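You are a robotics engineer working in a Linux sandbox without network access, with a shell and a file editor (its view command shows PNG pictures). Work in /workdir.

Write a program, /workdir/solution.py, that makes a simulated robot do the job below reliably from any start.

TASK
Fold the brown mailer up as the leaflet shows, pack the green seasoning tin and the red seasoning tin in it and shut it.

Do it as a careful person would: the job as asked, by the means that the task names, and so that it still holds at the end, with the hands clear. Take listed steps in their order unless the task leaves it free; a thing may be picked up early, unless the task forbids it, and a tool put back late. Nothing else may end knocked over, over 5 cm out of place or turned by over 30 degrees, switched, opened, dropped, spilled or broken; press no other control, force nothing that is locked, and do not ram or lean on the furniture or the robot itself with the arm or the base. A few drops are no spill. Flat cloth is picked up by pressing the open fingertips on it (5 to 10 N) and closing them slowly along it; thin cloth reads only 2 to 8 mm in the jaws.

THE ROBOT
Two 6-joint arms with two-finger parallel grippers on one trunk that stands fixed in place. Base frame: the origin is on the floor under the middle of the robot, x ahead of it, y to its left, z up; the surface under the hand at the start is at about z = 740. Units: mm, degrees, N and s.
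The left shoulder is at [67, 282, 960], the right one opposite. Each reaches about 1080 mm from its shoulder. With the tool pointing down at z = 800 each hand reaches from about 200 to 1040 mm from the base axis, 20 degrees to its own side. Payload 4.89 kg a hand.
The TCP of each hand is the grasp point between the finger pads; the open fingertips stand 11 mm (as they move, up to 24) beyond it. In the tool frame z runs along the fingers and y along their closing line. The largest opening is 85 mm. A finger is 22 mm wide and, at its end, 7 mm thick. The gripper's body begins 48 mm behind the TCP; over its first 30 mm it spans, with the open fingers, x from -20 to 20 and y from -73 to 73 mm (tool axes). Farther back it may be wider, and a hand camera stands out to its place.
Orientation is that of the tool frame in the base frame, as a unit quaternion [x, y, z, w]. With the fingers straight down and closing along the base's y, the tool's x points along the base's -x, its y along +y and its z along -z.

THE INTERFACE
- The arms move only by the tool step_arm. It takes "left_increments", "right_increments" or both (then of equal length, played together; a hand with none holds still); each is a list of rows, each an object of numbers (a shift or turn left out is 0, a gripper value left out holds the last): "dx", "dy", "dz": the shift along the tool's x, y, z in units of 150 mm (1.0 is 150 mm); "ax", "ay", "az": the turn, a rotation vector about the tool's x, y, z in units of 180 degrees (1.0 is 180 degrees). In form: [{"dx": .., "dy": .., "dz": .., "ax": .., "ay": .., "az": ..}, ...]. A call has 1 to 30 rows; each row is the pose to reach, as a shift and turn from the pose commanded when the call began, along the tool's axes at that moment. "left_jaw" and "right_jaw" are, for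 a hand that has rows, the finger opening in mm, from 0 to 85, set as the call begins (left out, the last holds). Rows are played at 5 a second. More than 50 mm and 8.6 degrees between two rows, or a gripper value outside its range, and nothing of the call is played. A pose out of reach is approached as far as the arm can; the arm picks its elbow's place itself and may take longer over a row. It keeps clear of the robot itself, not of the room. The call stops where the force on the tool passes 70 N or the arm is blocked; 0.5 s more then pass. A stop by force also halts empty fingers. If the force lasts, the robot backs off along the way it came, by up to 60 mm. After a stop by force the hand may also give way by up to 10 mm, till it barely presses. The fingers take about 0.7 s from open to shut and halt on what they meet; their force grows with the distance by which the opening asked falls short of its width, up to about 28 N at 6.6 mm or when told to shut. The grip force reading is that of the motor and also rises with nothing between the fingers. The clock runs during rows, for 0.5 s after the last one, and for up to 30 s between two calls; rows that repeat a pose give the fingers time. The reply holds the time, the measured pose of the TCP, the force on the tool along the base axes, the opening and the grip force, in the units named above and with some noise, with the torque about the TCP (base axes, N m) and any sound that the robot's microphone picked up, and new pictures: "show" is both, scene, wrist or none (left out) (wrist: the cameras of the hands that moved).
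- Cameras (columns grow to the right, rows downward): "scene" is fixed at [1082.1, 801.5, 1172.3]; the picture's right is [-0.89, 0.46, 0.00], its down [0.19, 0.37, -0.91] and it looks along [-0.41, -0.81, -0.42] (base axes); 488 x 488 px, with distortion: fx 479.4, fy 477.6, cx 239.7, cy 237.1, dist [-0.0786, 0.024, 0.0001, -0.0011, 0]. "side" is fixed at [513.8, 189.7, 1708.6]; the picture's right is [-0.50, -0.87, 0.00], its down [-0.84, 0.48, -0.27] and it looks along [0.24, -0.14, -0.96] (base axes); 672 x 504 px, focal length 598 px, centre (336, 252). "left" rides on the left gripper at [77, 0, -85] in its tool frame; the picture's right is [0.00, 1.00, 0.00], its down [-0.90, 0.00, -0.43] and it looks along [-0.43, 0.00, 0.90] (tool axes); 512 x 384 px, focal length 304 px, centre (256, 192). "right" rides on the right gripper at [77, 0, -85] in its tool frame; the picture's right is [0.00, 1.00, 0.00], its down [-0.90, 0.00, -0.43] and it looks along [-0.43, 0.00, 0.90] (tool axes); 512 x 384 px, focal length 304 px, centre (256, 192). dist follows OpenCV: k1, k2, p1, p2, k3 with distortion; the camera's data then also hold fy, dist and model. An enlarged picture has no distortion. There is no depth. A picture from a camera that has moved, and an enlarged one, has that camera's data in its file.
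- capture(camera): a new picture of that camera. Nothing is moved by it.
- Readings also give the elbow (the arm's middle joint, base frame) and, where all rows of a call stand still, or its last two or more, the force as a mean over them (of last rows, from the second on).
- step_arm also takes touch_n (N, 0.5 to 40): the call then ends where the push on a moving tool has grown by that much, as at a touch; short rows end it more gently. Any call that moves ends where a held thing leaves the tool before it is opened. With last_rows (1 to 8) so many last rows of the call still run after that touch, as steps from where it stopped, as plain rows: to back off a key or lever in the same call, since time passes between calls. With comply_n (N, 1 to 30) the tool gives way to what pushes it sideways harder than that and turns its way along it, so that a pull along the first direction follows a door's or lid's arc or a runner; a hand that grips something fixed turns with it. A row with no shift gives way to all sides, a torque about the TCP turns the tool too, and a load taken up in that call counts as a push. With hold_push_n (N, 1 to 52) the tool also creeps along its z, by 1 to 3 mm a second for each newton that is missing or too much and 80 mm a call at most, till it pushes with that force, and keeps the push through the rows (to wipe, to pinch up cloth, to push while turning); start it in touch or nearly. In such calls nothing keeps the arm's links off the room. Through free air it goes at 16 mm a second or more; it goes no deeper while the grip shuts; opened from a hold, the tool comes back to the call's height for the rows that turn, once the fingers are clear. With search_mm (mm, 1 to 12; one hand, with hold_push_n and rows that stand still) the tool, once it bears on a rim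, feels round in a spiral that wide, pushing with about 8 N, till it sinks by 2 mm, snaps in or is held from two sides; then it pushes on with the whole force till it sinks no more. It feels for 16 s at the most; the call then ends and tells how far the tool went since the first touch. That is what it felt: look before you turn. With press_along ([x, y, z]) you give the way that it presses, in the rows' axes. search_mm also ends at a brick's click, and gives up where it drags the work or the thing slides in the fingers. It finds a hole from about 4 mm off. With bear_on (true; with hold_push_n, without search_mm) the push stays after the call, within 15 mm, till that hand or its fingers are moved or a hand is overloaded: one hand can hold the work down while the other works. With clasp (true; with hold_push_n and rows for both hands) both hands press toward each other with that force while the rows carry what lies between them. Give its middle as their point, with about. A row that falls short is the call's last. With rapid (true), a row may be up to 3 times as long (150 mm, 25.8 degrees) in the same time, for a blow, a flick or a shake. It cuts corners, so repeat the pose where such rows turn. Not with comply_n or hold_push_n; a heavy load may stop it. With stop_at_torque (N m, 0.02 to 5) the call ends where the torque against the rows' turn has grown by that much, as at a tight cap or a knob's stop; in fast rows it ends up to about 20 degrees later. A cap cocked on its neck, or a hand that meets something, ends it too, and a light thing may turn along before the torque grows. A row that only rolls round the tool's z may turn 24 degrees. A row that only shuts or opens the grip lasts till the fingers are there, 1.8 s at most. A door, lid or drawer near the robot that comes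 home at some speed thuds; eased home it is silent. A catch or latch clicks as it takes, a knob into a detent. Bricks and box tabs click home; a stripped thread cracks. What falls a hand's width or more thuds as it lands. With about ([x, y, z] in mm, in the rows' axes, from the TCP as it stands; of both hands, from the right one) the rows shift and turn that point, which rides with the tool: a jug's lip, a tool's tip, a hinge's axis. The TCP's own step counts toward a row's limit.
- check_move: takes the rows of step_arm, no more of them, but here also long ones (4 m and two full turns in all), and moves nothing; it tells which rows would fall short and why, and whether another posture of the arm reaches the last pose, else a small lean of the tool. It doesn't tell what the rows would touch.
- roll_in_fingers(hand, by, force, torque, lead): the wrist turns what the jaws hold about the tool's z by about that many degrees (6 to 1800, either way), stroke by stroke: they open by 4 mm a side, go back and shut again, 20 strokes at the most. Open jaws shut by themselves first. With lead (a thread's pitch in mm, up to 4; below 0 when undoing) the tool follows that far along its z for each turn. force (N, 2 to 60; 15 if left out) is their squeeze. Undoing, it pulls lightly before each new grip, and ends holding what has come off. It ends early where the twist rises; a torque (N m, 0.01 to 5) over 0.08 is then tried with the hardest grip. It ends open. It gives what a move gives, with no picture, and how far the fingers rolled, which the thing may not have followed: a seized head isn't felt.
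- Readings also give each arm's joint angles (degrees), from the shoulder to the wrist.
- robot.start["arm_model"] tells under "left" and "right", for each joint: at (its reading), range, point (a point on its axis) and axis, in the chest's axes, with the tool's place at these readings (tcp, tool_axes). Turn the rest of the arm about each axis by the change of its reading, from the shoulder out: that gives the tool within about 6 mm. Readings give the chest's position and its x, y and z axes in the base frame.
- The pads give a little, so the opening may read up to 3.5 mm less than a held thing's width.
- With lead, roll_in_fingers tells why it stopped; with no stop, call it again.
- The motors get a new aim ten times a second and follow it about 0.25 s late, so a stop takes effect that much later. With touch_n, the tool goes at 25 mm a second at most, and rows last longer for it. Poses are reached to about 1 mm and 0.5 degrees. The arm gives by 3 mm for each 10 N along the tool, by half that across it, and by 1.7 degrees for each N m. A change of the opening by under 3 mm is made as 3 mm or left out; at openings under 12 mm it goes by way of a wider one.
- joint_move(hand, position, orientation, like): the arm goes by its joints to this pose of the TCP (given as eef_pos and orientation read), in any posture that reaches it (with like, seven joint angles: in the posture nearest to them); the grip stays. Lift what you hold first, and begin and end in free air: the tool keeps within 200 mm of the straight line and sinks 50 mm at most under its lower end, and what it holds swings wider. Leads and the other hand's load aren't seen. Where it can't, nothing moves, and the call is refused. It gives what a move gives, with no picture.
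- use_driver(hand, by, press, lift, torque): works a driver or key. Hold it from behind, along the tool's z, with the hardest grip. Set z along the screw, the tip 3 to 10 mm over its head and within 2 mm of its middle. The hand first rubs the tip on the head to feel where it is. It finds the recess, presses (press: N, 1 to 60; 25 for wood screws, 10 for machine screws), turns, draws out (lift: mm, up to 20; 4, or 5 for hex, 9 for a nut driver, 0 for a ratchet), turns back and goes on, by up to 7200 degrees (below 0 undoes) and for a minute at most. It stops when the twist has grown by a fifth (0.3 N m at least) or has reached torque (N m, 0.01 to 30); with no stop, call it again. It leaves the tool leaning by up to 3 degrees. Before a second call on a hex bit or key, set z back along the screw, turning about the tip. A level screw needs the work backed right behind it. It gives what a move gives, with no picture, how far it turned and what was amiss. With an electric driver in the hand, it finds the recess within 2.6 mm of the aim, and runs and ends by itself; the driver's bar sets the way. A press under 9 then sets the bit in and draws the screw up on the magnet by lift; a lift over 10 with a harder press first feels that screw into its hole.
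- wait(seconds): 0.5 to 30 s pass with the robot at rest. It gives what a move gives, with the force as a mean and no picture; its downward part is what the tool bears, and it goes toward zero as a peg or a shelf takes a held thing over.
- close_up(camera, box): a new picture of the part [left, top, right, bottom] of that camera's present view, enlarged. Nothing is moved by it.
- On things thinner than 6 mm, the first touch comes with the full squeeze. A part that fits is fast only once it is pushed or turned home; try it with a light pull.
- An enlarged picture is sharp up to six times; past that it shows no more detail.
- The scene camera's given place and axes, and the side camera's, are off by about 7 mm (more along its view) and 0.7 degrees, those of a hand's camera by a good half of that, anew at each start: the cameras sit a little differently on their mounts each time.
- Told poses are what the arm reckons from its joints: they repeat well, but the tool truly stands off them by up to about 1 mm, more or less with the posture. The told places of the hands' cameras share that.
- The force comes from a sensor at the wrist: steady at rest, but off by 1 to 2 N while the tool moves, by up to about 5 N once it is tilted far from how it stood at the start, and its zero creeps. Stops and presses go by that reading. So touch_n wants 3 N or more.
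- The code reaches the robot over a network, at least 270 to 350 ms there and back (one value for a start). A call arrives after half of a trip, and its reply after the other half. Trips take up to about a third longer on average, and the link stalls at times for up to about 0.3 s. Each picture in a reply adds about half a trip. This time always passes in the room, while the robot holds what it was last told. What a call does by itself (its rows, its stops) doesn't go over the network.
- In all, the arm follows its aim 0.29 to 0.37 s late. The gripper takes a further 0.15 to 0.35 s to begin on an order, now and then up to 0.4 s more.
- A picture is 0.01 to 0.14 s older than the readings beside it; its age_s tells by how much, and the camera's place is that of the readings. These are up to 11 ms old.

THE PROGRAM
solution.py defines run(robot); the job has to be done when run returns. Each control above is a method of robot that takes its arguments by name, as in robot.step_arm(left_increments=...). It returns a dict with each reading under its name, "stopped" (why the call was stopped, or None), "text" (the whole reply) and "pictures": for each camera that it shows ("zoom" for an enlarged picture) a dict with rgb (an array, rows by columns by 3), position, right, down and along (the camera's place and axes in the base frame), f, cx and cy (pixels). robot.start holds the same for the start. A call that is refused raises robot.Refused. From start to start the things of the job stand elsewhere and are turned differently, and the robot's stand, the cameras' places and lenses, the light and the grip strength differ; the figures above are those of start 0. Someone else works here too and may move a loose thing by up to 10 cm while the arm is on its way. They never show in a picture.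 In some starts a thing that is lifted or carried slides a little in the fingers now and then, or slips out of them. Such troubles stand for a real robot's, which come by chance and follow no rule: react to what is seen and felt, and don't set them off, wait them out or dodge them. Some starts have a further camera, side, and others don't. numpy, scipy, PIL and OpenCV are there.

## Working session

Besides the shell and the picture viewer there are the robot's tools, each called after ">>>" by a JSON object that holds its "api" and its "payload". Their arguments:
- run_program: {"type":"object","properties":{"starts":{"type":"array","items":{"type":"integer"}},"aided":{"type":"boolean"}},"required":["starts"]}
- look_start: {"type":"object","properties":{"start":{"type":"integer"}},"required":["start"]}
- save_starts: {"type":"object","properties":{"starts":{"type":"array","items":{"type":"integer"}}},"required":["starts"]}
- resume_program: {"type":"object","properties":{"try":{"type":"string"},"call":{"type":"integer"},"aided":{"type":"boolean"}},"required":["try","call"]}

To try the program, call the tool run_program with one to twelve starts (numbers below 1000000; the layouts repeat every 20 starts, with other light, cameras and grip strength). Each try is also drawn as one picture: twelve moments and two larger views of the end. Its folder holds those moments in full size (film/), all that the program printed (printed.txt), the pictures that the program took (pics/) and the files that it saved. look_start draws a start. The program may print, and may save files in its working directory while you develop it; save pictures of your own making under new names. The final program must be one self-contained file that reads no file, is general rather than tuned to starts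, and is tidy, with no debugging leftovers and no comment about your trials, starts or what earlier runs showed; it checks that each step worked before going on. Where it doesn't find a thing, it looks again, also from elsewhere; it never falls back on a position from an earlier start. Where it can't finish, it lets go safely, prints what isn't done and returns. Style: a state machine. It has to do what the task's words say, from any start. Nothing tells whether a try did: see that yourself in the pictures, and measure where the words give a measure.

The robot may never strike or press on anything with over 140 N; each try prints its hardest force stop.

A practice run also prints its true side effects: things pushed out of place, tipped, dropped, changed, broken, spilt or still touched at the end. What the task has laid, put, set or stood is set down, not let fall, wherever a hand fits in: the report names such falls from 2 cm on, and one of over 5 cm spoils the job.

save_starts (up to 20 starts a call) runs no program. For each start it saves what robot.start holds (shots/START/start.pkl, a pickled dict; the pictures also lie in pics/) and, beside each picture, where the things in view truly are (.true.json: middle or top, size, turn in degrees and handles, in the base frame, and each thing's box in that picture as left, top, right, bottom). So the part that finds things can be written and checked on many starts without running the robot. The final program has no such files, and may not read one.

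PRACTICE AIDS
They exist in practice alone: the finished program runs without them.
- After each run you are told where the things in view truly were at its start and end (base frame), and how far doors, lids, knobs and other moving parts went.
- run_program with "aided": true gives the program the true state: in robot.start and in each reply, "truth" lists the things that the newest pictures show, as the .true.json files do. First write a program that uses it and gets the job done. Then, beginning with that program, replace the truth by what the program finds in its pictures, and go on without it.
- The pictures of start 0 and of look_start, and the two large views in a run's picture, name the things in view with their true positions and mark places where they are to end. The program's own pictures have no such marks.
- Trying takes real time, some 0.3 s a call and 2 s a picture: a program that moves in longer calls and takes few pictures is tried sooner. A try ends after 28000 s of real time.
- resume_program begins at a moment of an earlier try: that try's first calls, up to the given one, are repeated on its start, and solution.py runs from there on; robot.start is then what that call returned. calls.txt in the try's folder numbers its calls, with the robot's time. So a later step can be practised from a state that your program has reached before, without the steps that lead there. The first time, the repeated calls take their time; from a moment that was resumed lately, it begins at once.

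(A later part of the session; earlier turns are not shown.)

```bash
cd /workdir && cat src/h_job.py
```

```text
# ---------------------------------------------------------------- the job

MOVED = 12.0  # a thing that is seen this far off has moved
FAIR = 0.8  # a thing that is seen less plainly than this is not seen


class Job:
    """The state machine. A state does its step, checks it, and raises Trouble if it has to be tried again."""

    TRIES = 4

    def __init__(self, robot):
        self.rig = Rig(robot)
        self.eyes = Eyes(self.rig)
        self.planner = self.table = self.box = self.board = self.home = self.parking = self.stations = None
        self.folds, self.outcomes, self.firm, self.locked, self.tins, self.slots = {}, [], set(), [], {}, {}
        self.holding = self.held = self.carried = None
        self.states = [
            ("survey the table", self.survey),
            ("move the board aside", self.park_board),
            ("calibrate the cameras on the blank", self.calibrate),
            ("crease the front wall", partial(self.crease, "crease front", "front")),
            ("crease the tuck flap", partial(self.crease, "crease tuck", "tuck")),
            ("fold the back wall up", self.fold_back),
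            ("fold the front wall up", self.fold_front),
            ("fold the first back ear in", partial(self.fold_ear, "first ears", 1)),
            ("fold the first front ear in", partial(self.fold_ear, "first ears", -1)),
            ("stand the walls upright", self.straighten_walls),
            ("crease the first side", partial(self.crease, "first side", "side")),
            ("roll the first side over", partial(self.roll_side, "first side")),
            ("fold the second back ear in", partial(self.fold_ear, "second ears", 1)),
            ("fold the second front ear in", partial(self.fold_ear, "second ears", -1)),
            ("crease the second side", partial(self.crease, "second side", "side")),
            ("roll the second side over", partial(self.roll_side, "second side")),
            ("fold one wing in", partial(self.fold_wing, "second wing")),
            ("fold the other wing in", partial(self.fold_wing, "first wing")),
            ("fold the tuck flap", self.fold_tuck),
            ("pack the green tin", partial(self.pack, "green")),
            ("pack the red tin", partial(self.pack, "red")),
            ("shut the lid", self.shut),
            ("put the board back", self.return_board)]

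    def run(self):
        state, tries = 0, 0
        while state < len(self.states):
            name, action = self.states[state]
            try:
                if tries:
                    self.recover()
                action()
                print("done:", name)
                state, tries = state + 1, 0
            except Trouble as trouble:
                print(f"trouble ({name}): {trouble}")
                tries += 1
                if tries == self.TRIES:
                    self.give_up(state)
                    break
        self.clear_hands()

    def recover(self):
        """After trouble: free a hand that is pushing on something, and see what has become of the mailer."""
        rig = self.rig
        for hand in set(HANDS) - rig.busy:
            if np.linalg.norm(rig.force(hand)) > 12:
                rig.move(hand, shift(12 * unit(rig.force(hand))) @ rig.aim[hand])
                rig.aim[hand] = rig.pose(hand)
        if self.stations:
            self.put_tin_down()
            self.see_mailer()

    def give_up(self, state):
        undone = [name for name, _ in self.states[state:]]
        try:
            self.recover()
        except Trouble as trouble:
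            print("trouble (let go):", trouble)
        if self.home is not None and len(undone) > 1:
            try:
                self.return_board()
                undone.pop()
            except Trouble as trouble:
                print("trouble (put the board back):", trouble)
        print("NOT DONE:", "; ".join(undone))

    def clear_hands(self):
        try:
            self.release()
            for hand in HANDS:
                self.rig.rest(hand, self.blocks())
        except Trouble as trouble:
            print("NOT DONE: take the hands away:", trouble)

    # ------------------------------------------------ what is where

    def blocks(self, mailer=True, board=True):
        blocks = list(self.planner.blocks) if self.planner else []
        if mailer and self.box is not None:
            blocks += panel_blocks(self.box, self.folds)
        if board and self.board is not None:
            blocks.append(board_block(self.board))
        return blocks

    def find(self, name, hands, points, measure, wish, coming=None, glance=False):
        """Look from one place after another, till a thing is plainly where it was thought to be or two views agree.

        `measure` notes what a picture shows, and returns how far off the thing was and how plainly it is seen.
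        A glance is a first picture from where the hand stands.
        """
        hands, tried, doubt = [hand for hand in hands if hand not in self.rig.busy], [], 0
        for attempt in range(7):
            try:
                if glance and not attempt:
                    picture = self.eyes.capture(hands[0])
                else:
                    picture = self.eyes.look(hands, points(), wish, self.blocks(), tried, coming)
            except NoWay:
                continue
            moved, plain = measure(picture, doubt)
            if moved < MOVED and plain > (FAIR if attempt or glance else 1):
                return picture
            doubt += plain < FAIR
        raise Trouble(f"the {name} is not found")

    def see_mailer(self, hands=HANDS, side=0, height=1.0, **options):
        """Returns how far the mailer is from where it was thought to be."""
        before, wish = self.box, self.box[:3, :3] @ vec(0.2 * side, -0.4, height)
        self.find("mailer", hands, lambda: place(self.box, outline_of(self.folds)), self.measure_mailer, wish, **options)
        self.outcomes = []
        return offset(before, self.box)

    def measure_mailer(self, picture, doubt):
        box, plain, folds = self.eyes.mailer(picture, self.box, self.folds, self.outcomes, self.firm, doubt)
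        moved = offset(box, self.box)
        if plain > FAIR:
            self.box = box
            self.folds.update(folds)
        return moved, plain

    def fold(self, name):
        return self.folds.get(name, 0.0)

    def expect(self, *outcomes):
        """The folds are about to change to one of some outcomes, likely to the first, or else not at all."""
        before = {name: self.fold(name) for outcome in outcomes for name in outcome if name not in self.firm}
        self.outcomes = [{name: outcome.get(name, before[name]) for name in before} for outcome in (*outcomes, {})]
        self.folds.update(self.outcomes[0])

    def see_board(self, hands=HANDS, **options):
        """Returns how far the board is from where it was thought to be."""
        def measure(picture, doubt):
            board, plain = self.eyes.board(picture, lying(self.board), doubt)
            moved = offset(board, lying(self.board))
            if plain > FAIR:
                self.board = alike(spot_of(board), self.board)
            return moved, plain

        before = lying(self.board)
        self.find("board", hands, lambda: place(lying(self.board), BOARD_OUTLINE * 1.5), measure, Z, **options)
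        return offset(before, lying(self.board))

    def see_tin(self, colour, hands, **options):
        """Returns how far a tin is from where it was thought to be."""
        def measure(picture, doubt):
            tin, plain = self.eyes.tin(picture, colour, self.tins[colour], doubt)
            moved = offset(tin, self.tins[colour])
            if plain > FAIR:
                self.tins[colour] = self.resting(tin)
            return moved, plain

        before = self.tins.setdefault(colour, lying(self.board, TABLE + BOARD[2]))
        wish = self.box[:3, :3] @ vec(0, -0.25, 1) if self.in_box(before) else Z
        self.find(f"{colour} tin", hands, lambda: place(self.tins[colour], TIN_OUTLINE * 3), measure, wish, **options)
        return offset(before, self.tins[colour])

    def in_box(self, tin):
        return (abs(spot_of(inverse(self.box) @ tin)[:2]) < (85, 50)).all()

    def resting(self, tin):
        """A tin's pose, level and at the height of what is under it."""
        on_board = (abs(spot_of(inverse(lying(self.board)) @ tin)[:2]) < BOARD[:2] / 2).all()
        return lying(spot_of(tin), TABLE + (BOARD[2] if on_board else CARD if self.in_box(tin) else 0))

    def survey(self):
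        self.table, leaflet, blank, self.board = self.eyes.layout()
        self.planner = Planner(self.rig.arms, self.table, leaflet)
        self.box = lying(blank)
        self.see_mailer()
        self.see_board()
        self.parking, self.stations = self.planner.plan(spot_of(self.box), self.board)

    def calibrate(self):
        """Both cameras look at the blank from all sides, which tells how they sit on their mounts."""
        self.bring_mailer("crease front")
        pictures = []
        for hand, bearing in itertools.product(HANDS, (0, 90, 180, 270)):
            points = place(self.box, outline_of(self.folds))
            picture = self.eyes.look([hand], points, vec(cos(bearing), sin(bearing), 1.8), self.blocks(), [])
            moved, plain = self.measure_mailer(picture, 0)
            if plain > FAIR:
                pictures.append(picture)
                if moved > 2.5 * MOVED:
                    raise Trouble("the blank was moved")
        if min(sum(picture.hand == hand for picture in pictures) for hand in HANDS) < 3:
            raise Trouble("the blank is not plainly seen")
        self.box = self.eyes.calibrate(pictures, self.box)

    # ------------------------------------------------ moving things over the table

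    def next_leg(self, way, grips, opening, blocks, longest):
        """The hand and the grip that take a thing farthest along a way, and that part of the way."""
        lengths = np.cumsum(np.linalg.norm(np.diff(way, axis=0, prepend=way[:1]) * (1, 1, 3), axis=1))
        way, best = way[:max(2, np.searchsorted(lengths, longest))], None
        for hand, grip in itertools.product(HANDS, grips):
            poses = np.concatenate([lying(way[:1]) @ grip @ shift(0, 0, -90), lying(way) @ grip])
            room, joints, _, _ = self.planner.reach(hand, poses, blocks, opening)
            count = np.cumprod((room > 8) & (abs(np.diff(joints[:, 5], prepend=joints[0, 5])) < 90)).sum() - 1
            merit = count + min(room[:count + 1].min(), 40) / 50 if count > 1 else 0
            if merit and (best is None or merit > best[0]):
                best = (merit, hand, grip, way[:count])
        if best is None:
            raise Trouble("neither hand can move the thing on")
        return best[1:]

    def drag(self, hand, grip, opening, leg, gains, force, see):
        """Press on a thing and draw it along, unless it has moved. The fingers slip, so they go farther by the gains."""
        rig, slip = self.rig, (np.asarray(gains) - 1) * (leg - leg[0])
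        poses = lying(leg + slip - slip[-1] / 2) @ grip
        rig.transfer(hand, shift(95 * Z) @ poses[0], self.blocks(), jaw=opening)
        if see([hand], glance=True) > MOVED:
            return False
        rig.fly(hand, shift(95 * Z) @ poses[0], self.blocks())
        rig.ease(hand, shift(10 * Z) @ poses[0])
        if not rig.touch(hand, 18, force=4):
            raise Trouble("the fingers met nothing to drag")
        poses[:, 2, 3] = rig.aim[hand][2, 3]
        stop = rig.push(hand, np.concatenate([[rig.aim[hand]] * 3, poses[1:]]), force, -Z, step=15, angle=3)
        rig.move(hand, shift(95 * Z) @ rig.aim[hand])
        rig.aim[hand] = rig.pose(hand)
        if stop:
            raise Trouble(f"the drag was stopped: {stop}")
        return True

    def move_board(self, goal):
        self.release()
        for _ in range(8):
            if np.linalg.norm(self.board[:2] - goal[:2]) < 12 and abs(wrap(2 * (self.board[2] - goal[2]))) < 14:
                return
            blocks = self.blocks(board=False)
            way = self.planner.slide(BOARD_OUTLINE, self.board, alike(goal, self.board), blocks)
            if way is None:
                raise Trouble("there is no free way for the board")
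            hand, grip, leg = self.next_leg(way, [BOARD_PRESS, HALF_TURN @ BOARD_PRESS], 70, blocks, 700)
            if self.drag(hand, grip, 70, leg, 1.0, 12, self.see_board):
                self.home = leg[0] if self.home is None else self.home
                self.board = leg[-1]
                self.see_board([hand])
        raise Trouble("the board does not get to its place")

    def park_board(self):
        self.move_board(self.parking)

    def return_board(self):
        self.release()
        self.see_board()
        self.move_board(self.home)

    def carry(self, hand, grip, leg):
        """Take the box along by a finished side wall."""
        rig = self.rig
        self.hold("wall", hand, 1 if grip[0, 3] < 0 else -1, bear=False)
        rig.rest(other(hand), self.blocks())
        rig.unload(hand)
        start, rig.load[hand] = rig.aim[hand], np.zeros((1, 4))
        stop = rig.move(hand, shift(2 * Z) @ lying(leg[1:]) @ inverse(self.box) @ start, step=15, angle=4)
        rig.load[hand] = NO_LOAD
        self.box, self.held = (lying(spot_of(rig.aim[hand] @ inverse(start) @ pose)) for pose in (self.box, self.held))
        if stop:
            self.release()
            raise Trouble(f"the box was not carried along: {stop}")
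        rig.bear(hand, HOLDS["wall"].force)

    def in_place(self, stage):
        """Whether the mailer is at the spot of a stage, or near it with room enough."""
        (goal, hand, side, planned), here = self.stations[stage], spot_of(self.box)
        margin = min(self.planner.margin(STAGES[stage], hand, side, here[None])[0],
                     self.planner.off_board(STAGES[stage], side, here[None], self.board)[0])
        off = np.linalg.norm(vec(*(here - goal)[:2], 3 * wrap(here[2] - goal[2])))
        return off < 9 or off < (45 if self.locked else 22) and margin > min(planned - 10, 12)

    def bring_mailer(self, stage):
        gains = vec(1.25, 1.25, 1.7)
        for _ in range(16):
            if self.in_place(stage):
                return
            blocks = self.blocks(mailer=False)
            way = self.planner.slide(outline_of(self.folds), spot_of(self.box), self.stations[stage][0], blocks)
            if way is None:
                raise Trouble("there is no free way for the mailer")
            if self.locked:
                self.carry(*self.next_leg(way, [sided(WALL_GRIP, -wall) for wall in self.locked], 20, blocks, 900))
                continue
            self.release()
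            flat = self.fold("back") < 30
            grips = [FLOOR_PRESS] + ([turn(Z, angle) @ FLOOR_PRESS for angle in (90, 180, 270)] if flat else [])
            mover, grip, leg = self.next_leg(way, grips, 80, blocks, 230 if flat else 130)
< truncated lines 308-387 >
...         self.expect(*([{("inner", side): 22}, {("top", side): 16, ("inner", side): 4}] if name == "side" else [{name: 17}]))
            rig.go(hand, at(edge.at(0, 8, 6)))
            if not rig.touch(hand, 14):
                raise Trouble("the fingers did not find the table")
            height = rig.pose(hand)[2, 3] - tip_reach(20) - TABLE + 0.7
            rig.go(hand, [at(edge.at(0, 7, height))] * 2)
            inward = -self.box[:3, :3] @ (edge.out * (side, 1, 1))
            rig.push(hand, [rig.aim[hand]] * 7, edge.force, inward)
            angles = list(np.linspace(0, edge.angle, int(edge.angle * edge.length / 171) + 1)[1:]) + [edge.angle]
            rig.push(hand, at([edge.at(angle) for angle in angles]) @ inverse(at(edge.at(0))) @ rig.aim[hand], edge.force, inward)
            rig.go(hand, at([edge.at(edge.angle, 8), edge.at(0, 12, 0.7 * edge.length * sin(edge.angle))]), step=8)
            rig.go_by(hand, 30 * Z)
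            self.see_mailer([hand], side)
        if self.edge_height(name, side) < 9:
            raise Trouble("the edge still lies on the table")

    def edge_height(self, name, side):
        edge = EDGES[name]
        tip = (edge.hinge + edge.out * edge.length) * (side, 1, 0)
        return place(panel_poses(self.folds)[("inner", side) if name == "side" else name], tip)[2]

    def overfold(self, hand, at, end):
        """Creases spring back, so a wall is held well past upright for a while."""
        self.rig.go(hand, at([on_wall(end, angle) for angle in list(np.linspace(82, 156, 8)) + [156, 156]]), step=12)
        self.rig.wait(14)
        self.rig.go(hand, at([on_wall(end, angle) for angle in np.linspace(150, 72, 7)] + [on_wall(end, 72, 12)]), step=12)

    def fold_back(self):
        rig = self.rig
        hand, side, at = self.prepare("back")
        flat = self.fold("back") < 50
        rig.transfer(hand, at(shift(25 * Z) @ UNDER_LID[0] if flat else on_wall(1, 58, 45)), self.blocks(), jaw=20)
        self.expect({"back": 90, "lid": 2, "tuck": 19, ("back ear", 1): -15, ("back ear", -1): -15}, {"back": 68})
        if flat:
            rig.go(hand, at(UNDER_LID[:2]))
            rig.go(hand, at(UNDER_LID[2:]), step=5)
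            rig.go(hand, at(LID_OVER), step=20)
            rig.go(hand, at(LID_OVER[-2:2:-1] + [on_wall(1, 58, 45)]), step=25)
        rig.go(hand, at(on_wall(1, 62, 8)))
        self.overfold(hand, at, 1)
        rig.go(hand, at(on_wall(1, 72, 35)))
        self.see_mailer([hand], side)
        if self.fold("back") < 82:
            raise Trouble("the back wall does not stay upright")

    def fold_front(self):
        rig = self.rig
        hand, side, at = self.prepare("front")
        flat = self.fold("front") < 45
        rig.transfer(hand, at(shift(25 * Z) @ UNDER_FRONT[0] if flat else shift(40 * Z) @ on_wall(-1, 62, 25)),
                     self.blocks(), jaw=20)
        self.expect({"front": 90, ("front ear", 1): -15, ("front ear", -1): -15}, {"front": 55})
        if flat:
            rig.go(hand, at(UNDER_FRONT[:2]))
            rig.go(hand, at(UNDER_FRONT[2:]), step=5)
            rig.go(hand, at([on_wall(-1, angle) for angle in (50, 60, 72)]))
        else:
            rig.go(hand, at(on_wall(-1, 62, 25)))
        self.overfold(hand, at, -1)
        rig.go_by(hand, 60 * Z)
        self.see_mailer([hand], side)
        if self.fold("front") < 82:
            raise Trouble("the front wall does not stay upright")

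    def fold_ear(self, stage, end):
        rig = self.rig
        hand, side, at = self.prepare(stage)
        wall, ear = ("back", ("back ear", side)) if end > 0 else ("front", ("front ear", side))
        entry, *way = ear_way(end, np.clip(self.fold(wall) - 2, 80, 92))
        rig.transfer(hand, at(entry), self.blocks(), jaw=0)
        self.expect({ear: 90, wall: 78}, {ear: 90})
        rig.go(hand, at(way[0]))
        rig.go(hand, at(way[1:] + way[-1:]), step=12, angle=7)
        rig.wait(12)
        rig.go(hand, at(way[-2:5:-1] + [shift(15, 0, 60) @ way[6]]), step=15)
        self.see_mailer([hand], side)
        if self.fold(ear) < 75:
            raise Trouble("the ear does not stay in")

    def straighten_walls(self):
        """The side wall only fits over the ears if the front and back walls stand upright."""
        hand, side, at = self.prepare("first side")
        rig, leaning = self.rig, {wall: 89 for wall in ("front", "back") if self.fold(wall) < 88}
        if "front" in leaning:
            way = [flank((55, y, 40), Y, 0, 15) for y in (-85, -52)]
            rig.transfer(hand, shift(60 * Z) @ at(way[0]), self.blocks(), jaw=0)
            rig.go(hand, at([way[0], way[1], way[1], way[0]]), step=8)
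            rig.go_by(hand, 60 * Z)
        if "back" in leaning:
            up = vec(cos(35) * sin(45), sin(35) * sin(45), cos(45))
            way = [tool((78, y, 35), -up, np.cross(np.cross(up, Z), -up)) for y in (90, 63)]
            rig.transfer(hand, at(shift(80, 5, 20) @ way[0]), self.blocks(), jaw=0)
            rig.go(hand, at(way[0]))
            rig.go(hand, at([way[1], way[1], way[0]]), step=8)
            rig.go(hand, at(shift(80, 5, 20) @ way[0]))
        if leaning:
            self.expect(leaning)
            self.see_mailer([hand], side)
            if min(map(self.fold, leaning)) < 83:
                raise Trouble("a wall still leans outward")

    def squeeze_side(self, hand, at):
        """Pinch the double wall shut, which brings its tabs over the slots. Tells whether it did.

        The tabs may jam on the floor on their way; lifting in the grip frees them.
        """
        rig = self.rig
        for _ in range(3):
            rig.go(hand, [at(SQUEEZE)] * 6, jaw=7)
            if rig.opening(hand) > 12:
                rig.go(hand, [at(shift(10 * Z) @ SQUEEZE)] * 4, step=2)
            if rig.opening(hand) < 12:
                rig.move(hand, at(SQUEEZE), step=2)
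                return True
            rig.go(hand, [rig.aim[hand]] * 3 + [at(SQUEEZE)], step=4, jaw=28)
        return False

    def roll_side(self, stage):
        """Raise the side flap, roll it over the ears, and press its tabs into the floor's slots."""
        rig = self.rig
        hand, side, at = self.prepare(stage)
        chain = [(name, side) for name in ("outer", "top", "inner")]
        flat = self.fold(chain[0]) < 30
        rig.transfer(hand, at(shift(30 * Z) @ SIDE_UP[0] if flat else shift(70, 0, 50) @ ROLL[3][0]), self.blocks(),
                     jaw=20 if flat else ROLL[3][1])
        self.expect(*(dict(zip(chain, angles)) for angles in ((90, 93, 86), (89, 76, 95), (52, 35, 70))))
        if flat:
            rig.go(hand, at(SIDE_UP[0]))
            rig.go(hand, at(SIDE_UP[1:6]), step=5)
            rig.go(hand, at(SIDE_UP[6:]), step=12)
        else:
            rig.go(hand, at(shift(70, 0, 8) @ ROLL[3][0]))
        for pose, opening in ROLL if flat else ROLL[3:]:
            rig.go(hand, [at(pose)] * 2, step=8, angle=7, jaw=opening)
        squeezed = self.squeeze_side(hand, at)
        if squeezed:
            rig.push(hand, [rig.aim[hand]] * 16, 48, -Z)
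            rig.push(hand, [rig.aim[hand]] * 12, 30, -Z, jaw=20)
        rig.go(hand, rig.aim[hand] @ shift(0, 0, -110))
        rig.aim[hand] = rig.pose(hand)
        self.see_mailer([hand], side)
        if not squeezed or abs(self.fold(chain[0]) - 90) > 8 or abs(sum(map(self.fold, chain)) - 270) > 12:
            raise Trouble("the side wall is not locked")
        self.locked.append(side)
        fixed = {"front": 89.5, "back": 90, ("front ear", side): 90, ("back ear", side): 90, **dict(zip(chain, (89.6, 93.5, 86)))}
        self.folds.update(fixed)
        self.firm.update(fixed)

    def fold_wing(self, stage):
        rig = self.rig
        hand, side, at = self.prepare(stage)
        entry, *way = wing_way(self.fold("back") + self.fold("lid") - 90)
        rig.transfer(hand, at(entry), self.blocks(), jaw=0)
        self.expect({("wing", side): 98, "lid": self.fold("lid")})
        rig.go(hand, at(way[0]))
        rig.go(hand, at(way[1:] + way[-1:]), step=12, angle=7)
        rig.wait(12)
        rig.go(hand, at(way[-2:3:-1] + [shift(15, -50, 30) @ way[4]]), step=15)
        self.see_mailer([hand], side)
        if self.fold(("wing", side)) < 88:
            raise Trouble("the wing does not stay in")

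    def fold_tuck(self):
        rig = self.rig
        hand, side, at = self.prepare("tuck")
        lid, tuck = self.fold("back") + self.fold("lid") - 90, self.fold("tuck")
        rig.transfer(hand, at(on_tuck(lid, tuck, 30) @ shift(0, 0, -55)), self.blocks(), jaw=40)
        self.expect({"lid": -18, "tuck": 69})
        rig.go(hand, at(on_tuck(lid, tuck, 30)), step=15)
        rig.go(hand, [at(on_tuck(lid, tuck))] * 6, jaw=0)
        if rig.opening(hand) > 1.5:
            rig.go(hand, at([on_tuck(*step) for step in TUCK_OVER if step[1] > tuck + 10]), step=12, angle=5)
            rig.wait(12)
            rig.go(hand, at([on_tuck(-40, 110), on_tuck(-25, 80)]), step=12, angle=5)
        rig.jaw(hand, 40, rows=3)
        rig.go(hand, rig.aim[hand] @ shift(0, 0, -70))
        self.see_mailer([hand], side)
        if self.fold("tuck") < 60:
            raise Trouble("the tuck flap does not stay folded")

    # ------------------------------------------------ packing and shutting

    def way_to_tin(self, colour, hand):
        """The poses that lead a hand down to a tin, which it takes by its long sides."""
        tin = self.tins[colour]
        if self.in_box(tin):
            x, y, yaw = alike(spot_of(inverse(self.box) @ tin), vec(0, 0, 0))
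            return self.box @ np.array(TIN_IN + [tin_rest(x, -3 * abs(x) / SLOT, y) @ turn(Z, yaw)]) @ TIN_GRIP
        grips = np.array([tin, tin @ HALF_TURN, self.box]) @ TIN_GRIP
        rooms, joints, _, _ = self.planner.reach(hand, grips, self.blocks(board=False), 76)
        merits = np.minimum(rooms, 25) - abs(joints[:, 5] - joints[2, 5]) / 20
        return np.array([shift(60 * Z), shift(30 * Z), np.eye(4)]) @ grips[merits[:2].argmax()]

    def pick(self, colour, hand):
        rig, opening = self.rig, 66 if self.in_box(self.tins[colour]) else 76
        for _ in range(4):
            rig.transfer(hand, self.way_to_tin(colour, hand)[0], self.blocks(), jaw=opening)
            if self.see_tin(colour, [hand], glance=True) < MOVED:
                break
        else:
            raise Trouble("the tin does not stay in one place")
        way = self.way_to_tin(colour, hand)
        rig.fly(hand, way[0], self.blocks())
        if rig.move(hand, way[1:], step=10, touch_n=8) is None or gap(rig.pose(hand), way[-1])[0] < 7:
            rig.jaw(hand, 40, rows=6)
        if TIN[0] - 5 < rig.opening(hand) < TIN[0] + 3:
            rig.load[hand], self.carried = TIN_LOAD, (colour, hand, way)
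        else:
            rig.jaw(hand, opening)
        rig.go(hand, [pose for pose in way[::-1] if pose[2, 3] > rig.aim[hand][2, 3] + 10] + [way[0]], step=15)
        if not self.carried:
            raise Trouble("the fingers missed the tin")

    def set_down(self, hand, way):
        """Lead a tin along a way, lower it till it rests, and take the hand back."""
        rig = self.rig
        rig.ease(hand, way[1:], force=15)
        if not rig.touch(hand, 14):
            raise Trouble("the tin meets nothing to rest on")
        rig.load[hand], self.carried = NO_LOAD, None
        rig.jaw(hand, 61)
        rig.go(hand, [rig.aim[hand] @ shift(0, 0, -30), *way[-3::-1]], step=15)

    def put_tin_down(self):
        """Put a tin that is still in the hand back where it lay. One that has slipped out is sought under the hand."""
        if self.carried:
            (colour, hand, way), rig = self.carried, self.rig
            if len(rig.load[hand]) and rig.opening(hand) > TIN[0] - 6:
                rig.transfer(hand, way[0], self.blocks(), step=30)
                self.set_down(hand, [*way[:-1], shift(6 * Z) @ way[-1]])
            else:
                self.tins[colour] = self.resting(rig.pose(hand) @ inverse(TIN_GRIP))
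                rig.load[hand], self.carried = NO_LOAD, None

    def packed(self, colour):
        """Whether a tin lies in the box and leaves room for the wings, the tuck flap and the other tin."""
        corners = place(inverse(self.box) @ self.tins[colour], TIN_OUTLINE)
        if abs(corners[:, 0]).max() < 74 and -49 < corners[:, 1].min() < -30 and abs(corners[:, 0].mean()) > 24:
            self.slots[colour] = np.sign(corners[:, 0].mean()) * SLOT
        return colour in self.slots

    def pack(self, colour):
        rig, hand = self.rig, self.stations["pack"][1]
        self.bring_mailer("pack")
        self.release()
        self.see_board([hand])
        self.see_tin(colour, [hand], glance=colour not in self.tins)
        if self.packed(colour):
            return
        x = -SLOT if SLOT in self.slots.values() else SLOT
        way = np.array(TIN_IN + [tin_rest(x, 8, y=2), tin_rest(x, 6)])
        self.pick(colour, hand)
        for _ in range(4):
            rig.transfer(hand, self.box @ way[0] @ TIN_GRIP, self.blocks(), step=30)
            with rig.staying(hand):
                side = rig.arms[other(hand)].side * self.box[1, 0] * 2
                if self.see_mailer([other(hand)], side, coming=rig.balls_at(hand, self.box @ way @ TIN_GRIP)) < MOVED:
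                    break
        grip, plain = self.eyes.held_tin(self.eyes.capture(hand), colour)
        if plain < FAIR or rig.opening(hand) < TIN[0] - 6:
            raise Trouble("the tin is not seen in the hand")
        if gap(grip, TIN_GRIP)[0] > 10 or gap(grip, TIN_GRIP)[1] > 8:
            raise Trouble("the tin has slid in the fingers")
        self.set_down(hand, self.box @ way @ grip)
        self.tins[colour] = self.box @ shift(x, 5, CARD)
        self.see_mailer([hand], height=1.6)
        self.see_tin(colour, [hand], glance=True)
        if not self.packed(colour):
            raise Trouble("the tin does not lie in its place")

    def shut(self):
        """One fingertip brings the lid down while the other guides the tuck flap behind the front wall."""
        rig = self.rig
        hand, side, at = self.prepare("shut")
        start = shift(6 * Y) @ on_lid(min(self.fold("back") + self.fold("lid") - 96, -10), *LID_DOWN[0][1:])
        rig.transfer(hand, at(start @ shift(0, 0, -45)), self.blocks(), jaw=85)
        self.expect({"lid": 90, "tuck": 90}, {"lid": 54, "tuck": 60})
        rig.go(hand, at(start), step=15)
        rig.go(hand, at([on_lid(*step) for step in LID_DOWN[1:]]), step=12)
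        for step in TUCK_IN + LID_HOME:
            rig.go(hand, [at(on_lid(*step))] * 2, step=6, angle=5, jaw=step[3])
        rig.wait(12)
        rig.go_by(hand, 80 * Z, step=10)
        self.release()
        self.see_mailer(side=side, height=0.45)
        if self.fold("back") + self.fold("lid") < 175:
            raise Trouble("the lid is not shut")


def run(robot):
    Job(robot).run()
```

```bash
cd /workdir && sed -n 305,390p src/h_job.py
```

```text
            flat = self.fold("back") < 30
            grips = [FLOOR_PRESS] + ([turn(Z, angle) @ FLOOR_PRESS for angle in (90, 180, 270)] if flat else [])
            mover, grip, leg = self.next_leg(way, grips, 80, blocks, 230 if flat else 130)
            if self.drag(mover, grip, 80, circling(leg), gains, 15, self.see_mailer):
                self.box = lying(leg[-1])
                self.see_mailer([mover])
                asked, went = leg[-1] - leg[0], spot_of(self.box) - leg[0]
                if np.linalg.norm(asked[:2]) > 60:
                    gains[:2] = np.clip(gains[0] * (asked[:2] @ asked[:2]) / max(asked[:2] @ went[:2], 1), 1.0, 1.6)
                if abs(asked[2]) > 10:
                    gains[2] = np.clip(gains[2] / max(wrap(went[2]) / asked[2], 0.1), 1.0, 2.4)
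        raise Trouble("the mailer does not get to its place")

    # ------------------------------------------------ holding the mailer

    def hold(self, name, hand, side, bear=True):
        """Have a hand hold the mailer, for work on the given side, while the other hand watches."""
        rig, hold = self.rig, HOLDS[name]
        if self.holding == (name, hand, side):
            if bear:
                self.see_mailer([other(hand)], side)
            if offset(self.box, self.held) < 14:
                if bear and rig.force(hand)[2] < 0.6 * hold.force:
                    rig.bear(hand, hold.force)
                return
        self.release()
        for _ in range(4):
            entry, pose = self.box @ sided([hold.entry, hold.pose], side)
            rig.transfer(hand, entry, self.blocks(), jaw=hold.opening)
            with rig.staying(hand):
                if self.see_mailer([other(hand)], side, coming=rig.balls_at(hand, [entry, pose])) < MOVED:
                    break
        else:
            raise Trouble("the mailer does not stay in one place")
        self.holding, self.held = (name, hand, side), self.box
        rig.busy.add(hand)
        try:
            rig.ease(hand, self.box @ sided([hold.entry, hold.near], side))
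            if name == "wall":
                rig.go(hand, [self.box @ sided(WALL_GRIP, side)] * 6, jaw=0)
                met = 6 < rig.opening(hand) < 13
            else:
                met = rig.touch(hand, 18) and abs(rig.pose(hand)[2, 3] - (self.box @ hold.pose)[2, 3]) < 5
            if not met:
                raise Trouble(f"the {hand} hand missed its hold")
            if bear:
                rig.bear(hand, hold.force)
            if self.see_mailer([other(hand)], side, glance=True) > MOVED:
                raise Trouble("the mailer moved away from under the hand")
        except Trouble:
            self.release()
            raise

    def release(self):
        if self.holding:
            (name, hand, side), rig = self.holding, self.rig
            rig.rest(other(hand), self.blocks())
            self.holding = None
            rig.busy.discard(hand)
            rig.unload(hand)
            if name == "wall":
                rig.go(hand, [self.held @ sided(HOLDS[name].pose, side)] * 4, jaw=HOLDS[name].opening)
            rig.go(hand, self.held @ sided([HOLDS[name].near, HOLDS[name].entry], side), step=25)

    def prepare(self, stage):
        """Get a stage ready. Returns the working hand, its side, and a function that places its ways."""
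        _, hand, side, _ = self.stations[stage]
        for _ in range(2):
            self.bring_mailer(stage)
            self.hold(STAGES[stage].hold_name, other(hand), side)
            if self.in_place(stage):
                break
        return hand, side, lambda poses: self.box @ sided(poses, side)

    # ------------------------------------------------ folding

    def crease(self, stage, name):
        """Catch a free edge of the flat card and push it up, so that it stays off the table."""
        rig, edge = self.rig, EDGES[name]
        hand, side, at = self.prepare(stage)
        if self.edge_height(name, side) < 9:
            rig.transfer(hand, at(edge.at(0, 8, 40)), self.blocks(), jaw=20)
            self.expect(*([{("inner", side): 22}, {("top", side): 16, ("inner", side): 4}] if name == "side" else [{name: 17}]))
            rig.go(hand, at(edge.at(0, 8, 6)))
            if not rig.touch(hand, 14):
                raise Trouble("the fingers did not find the table")
```

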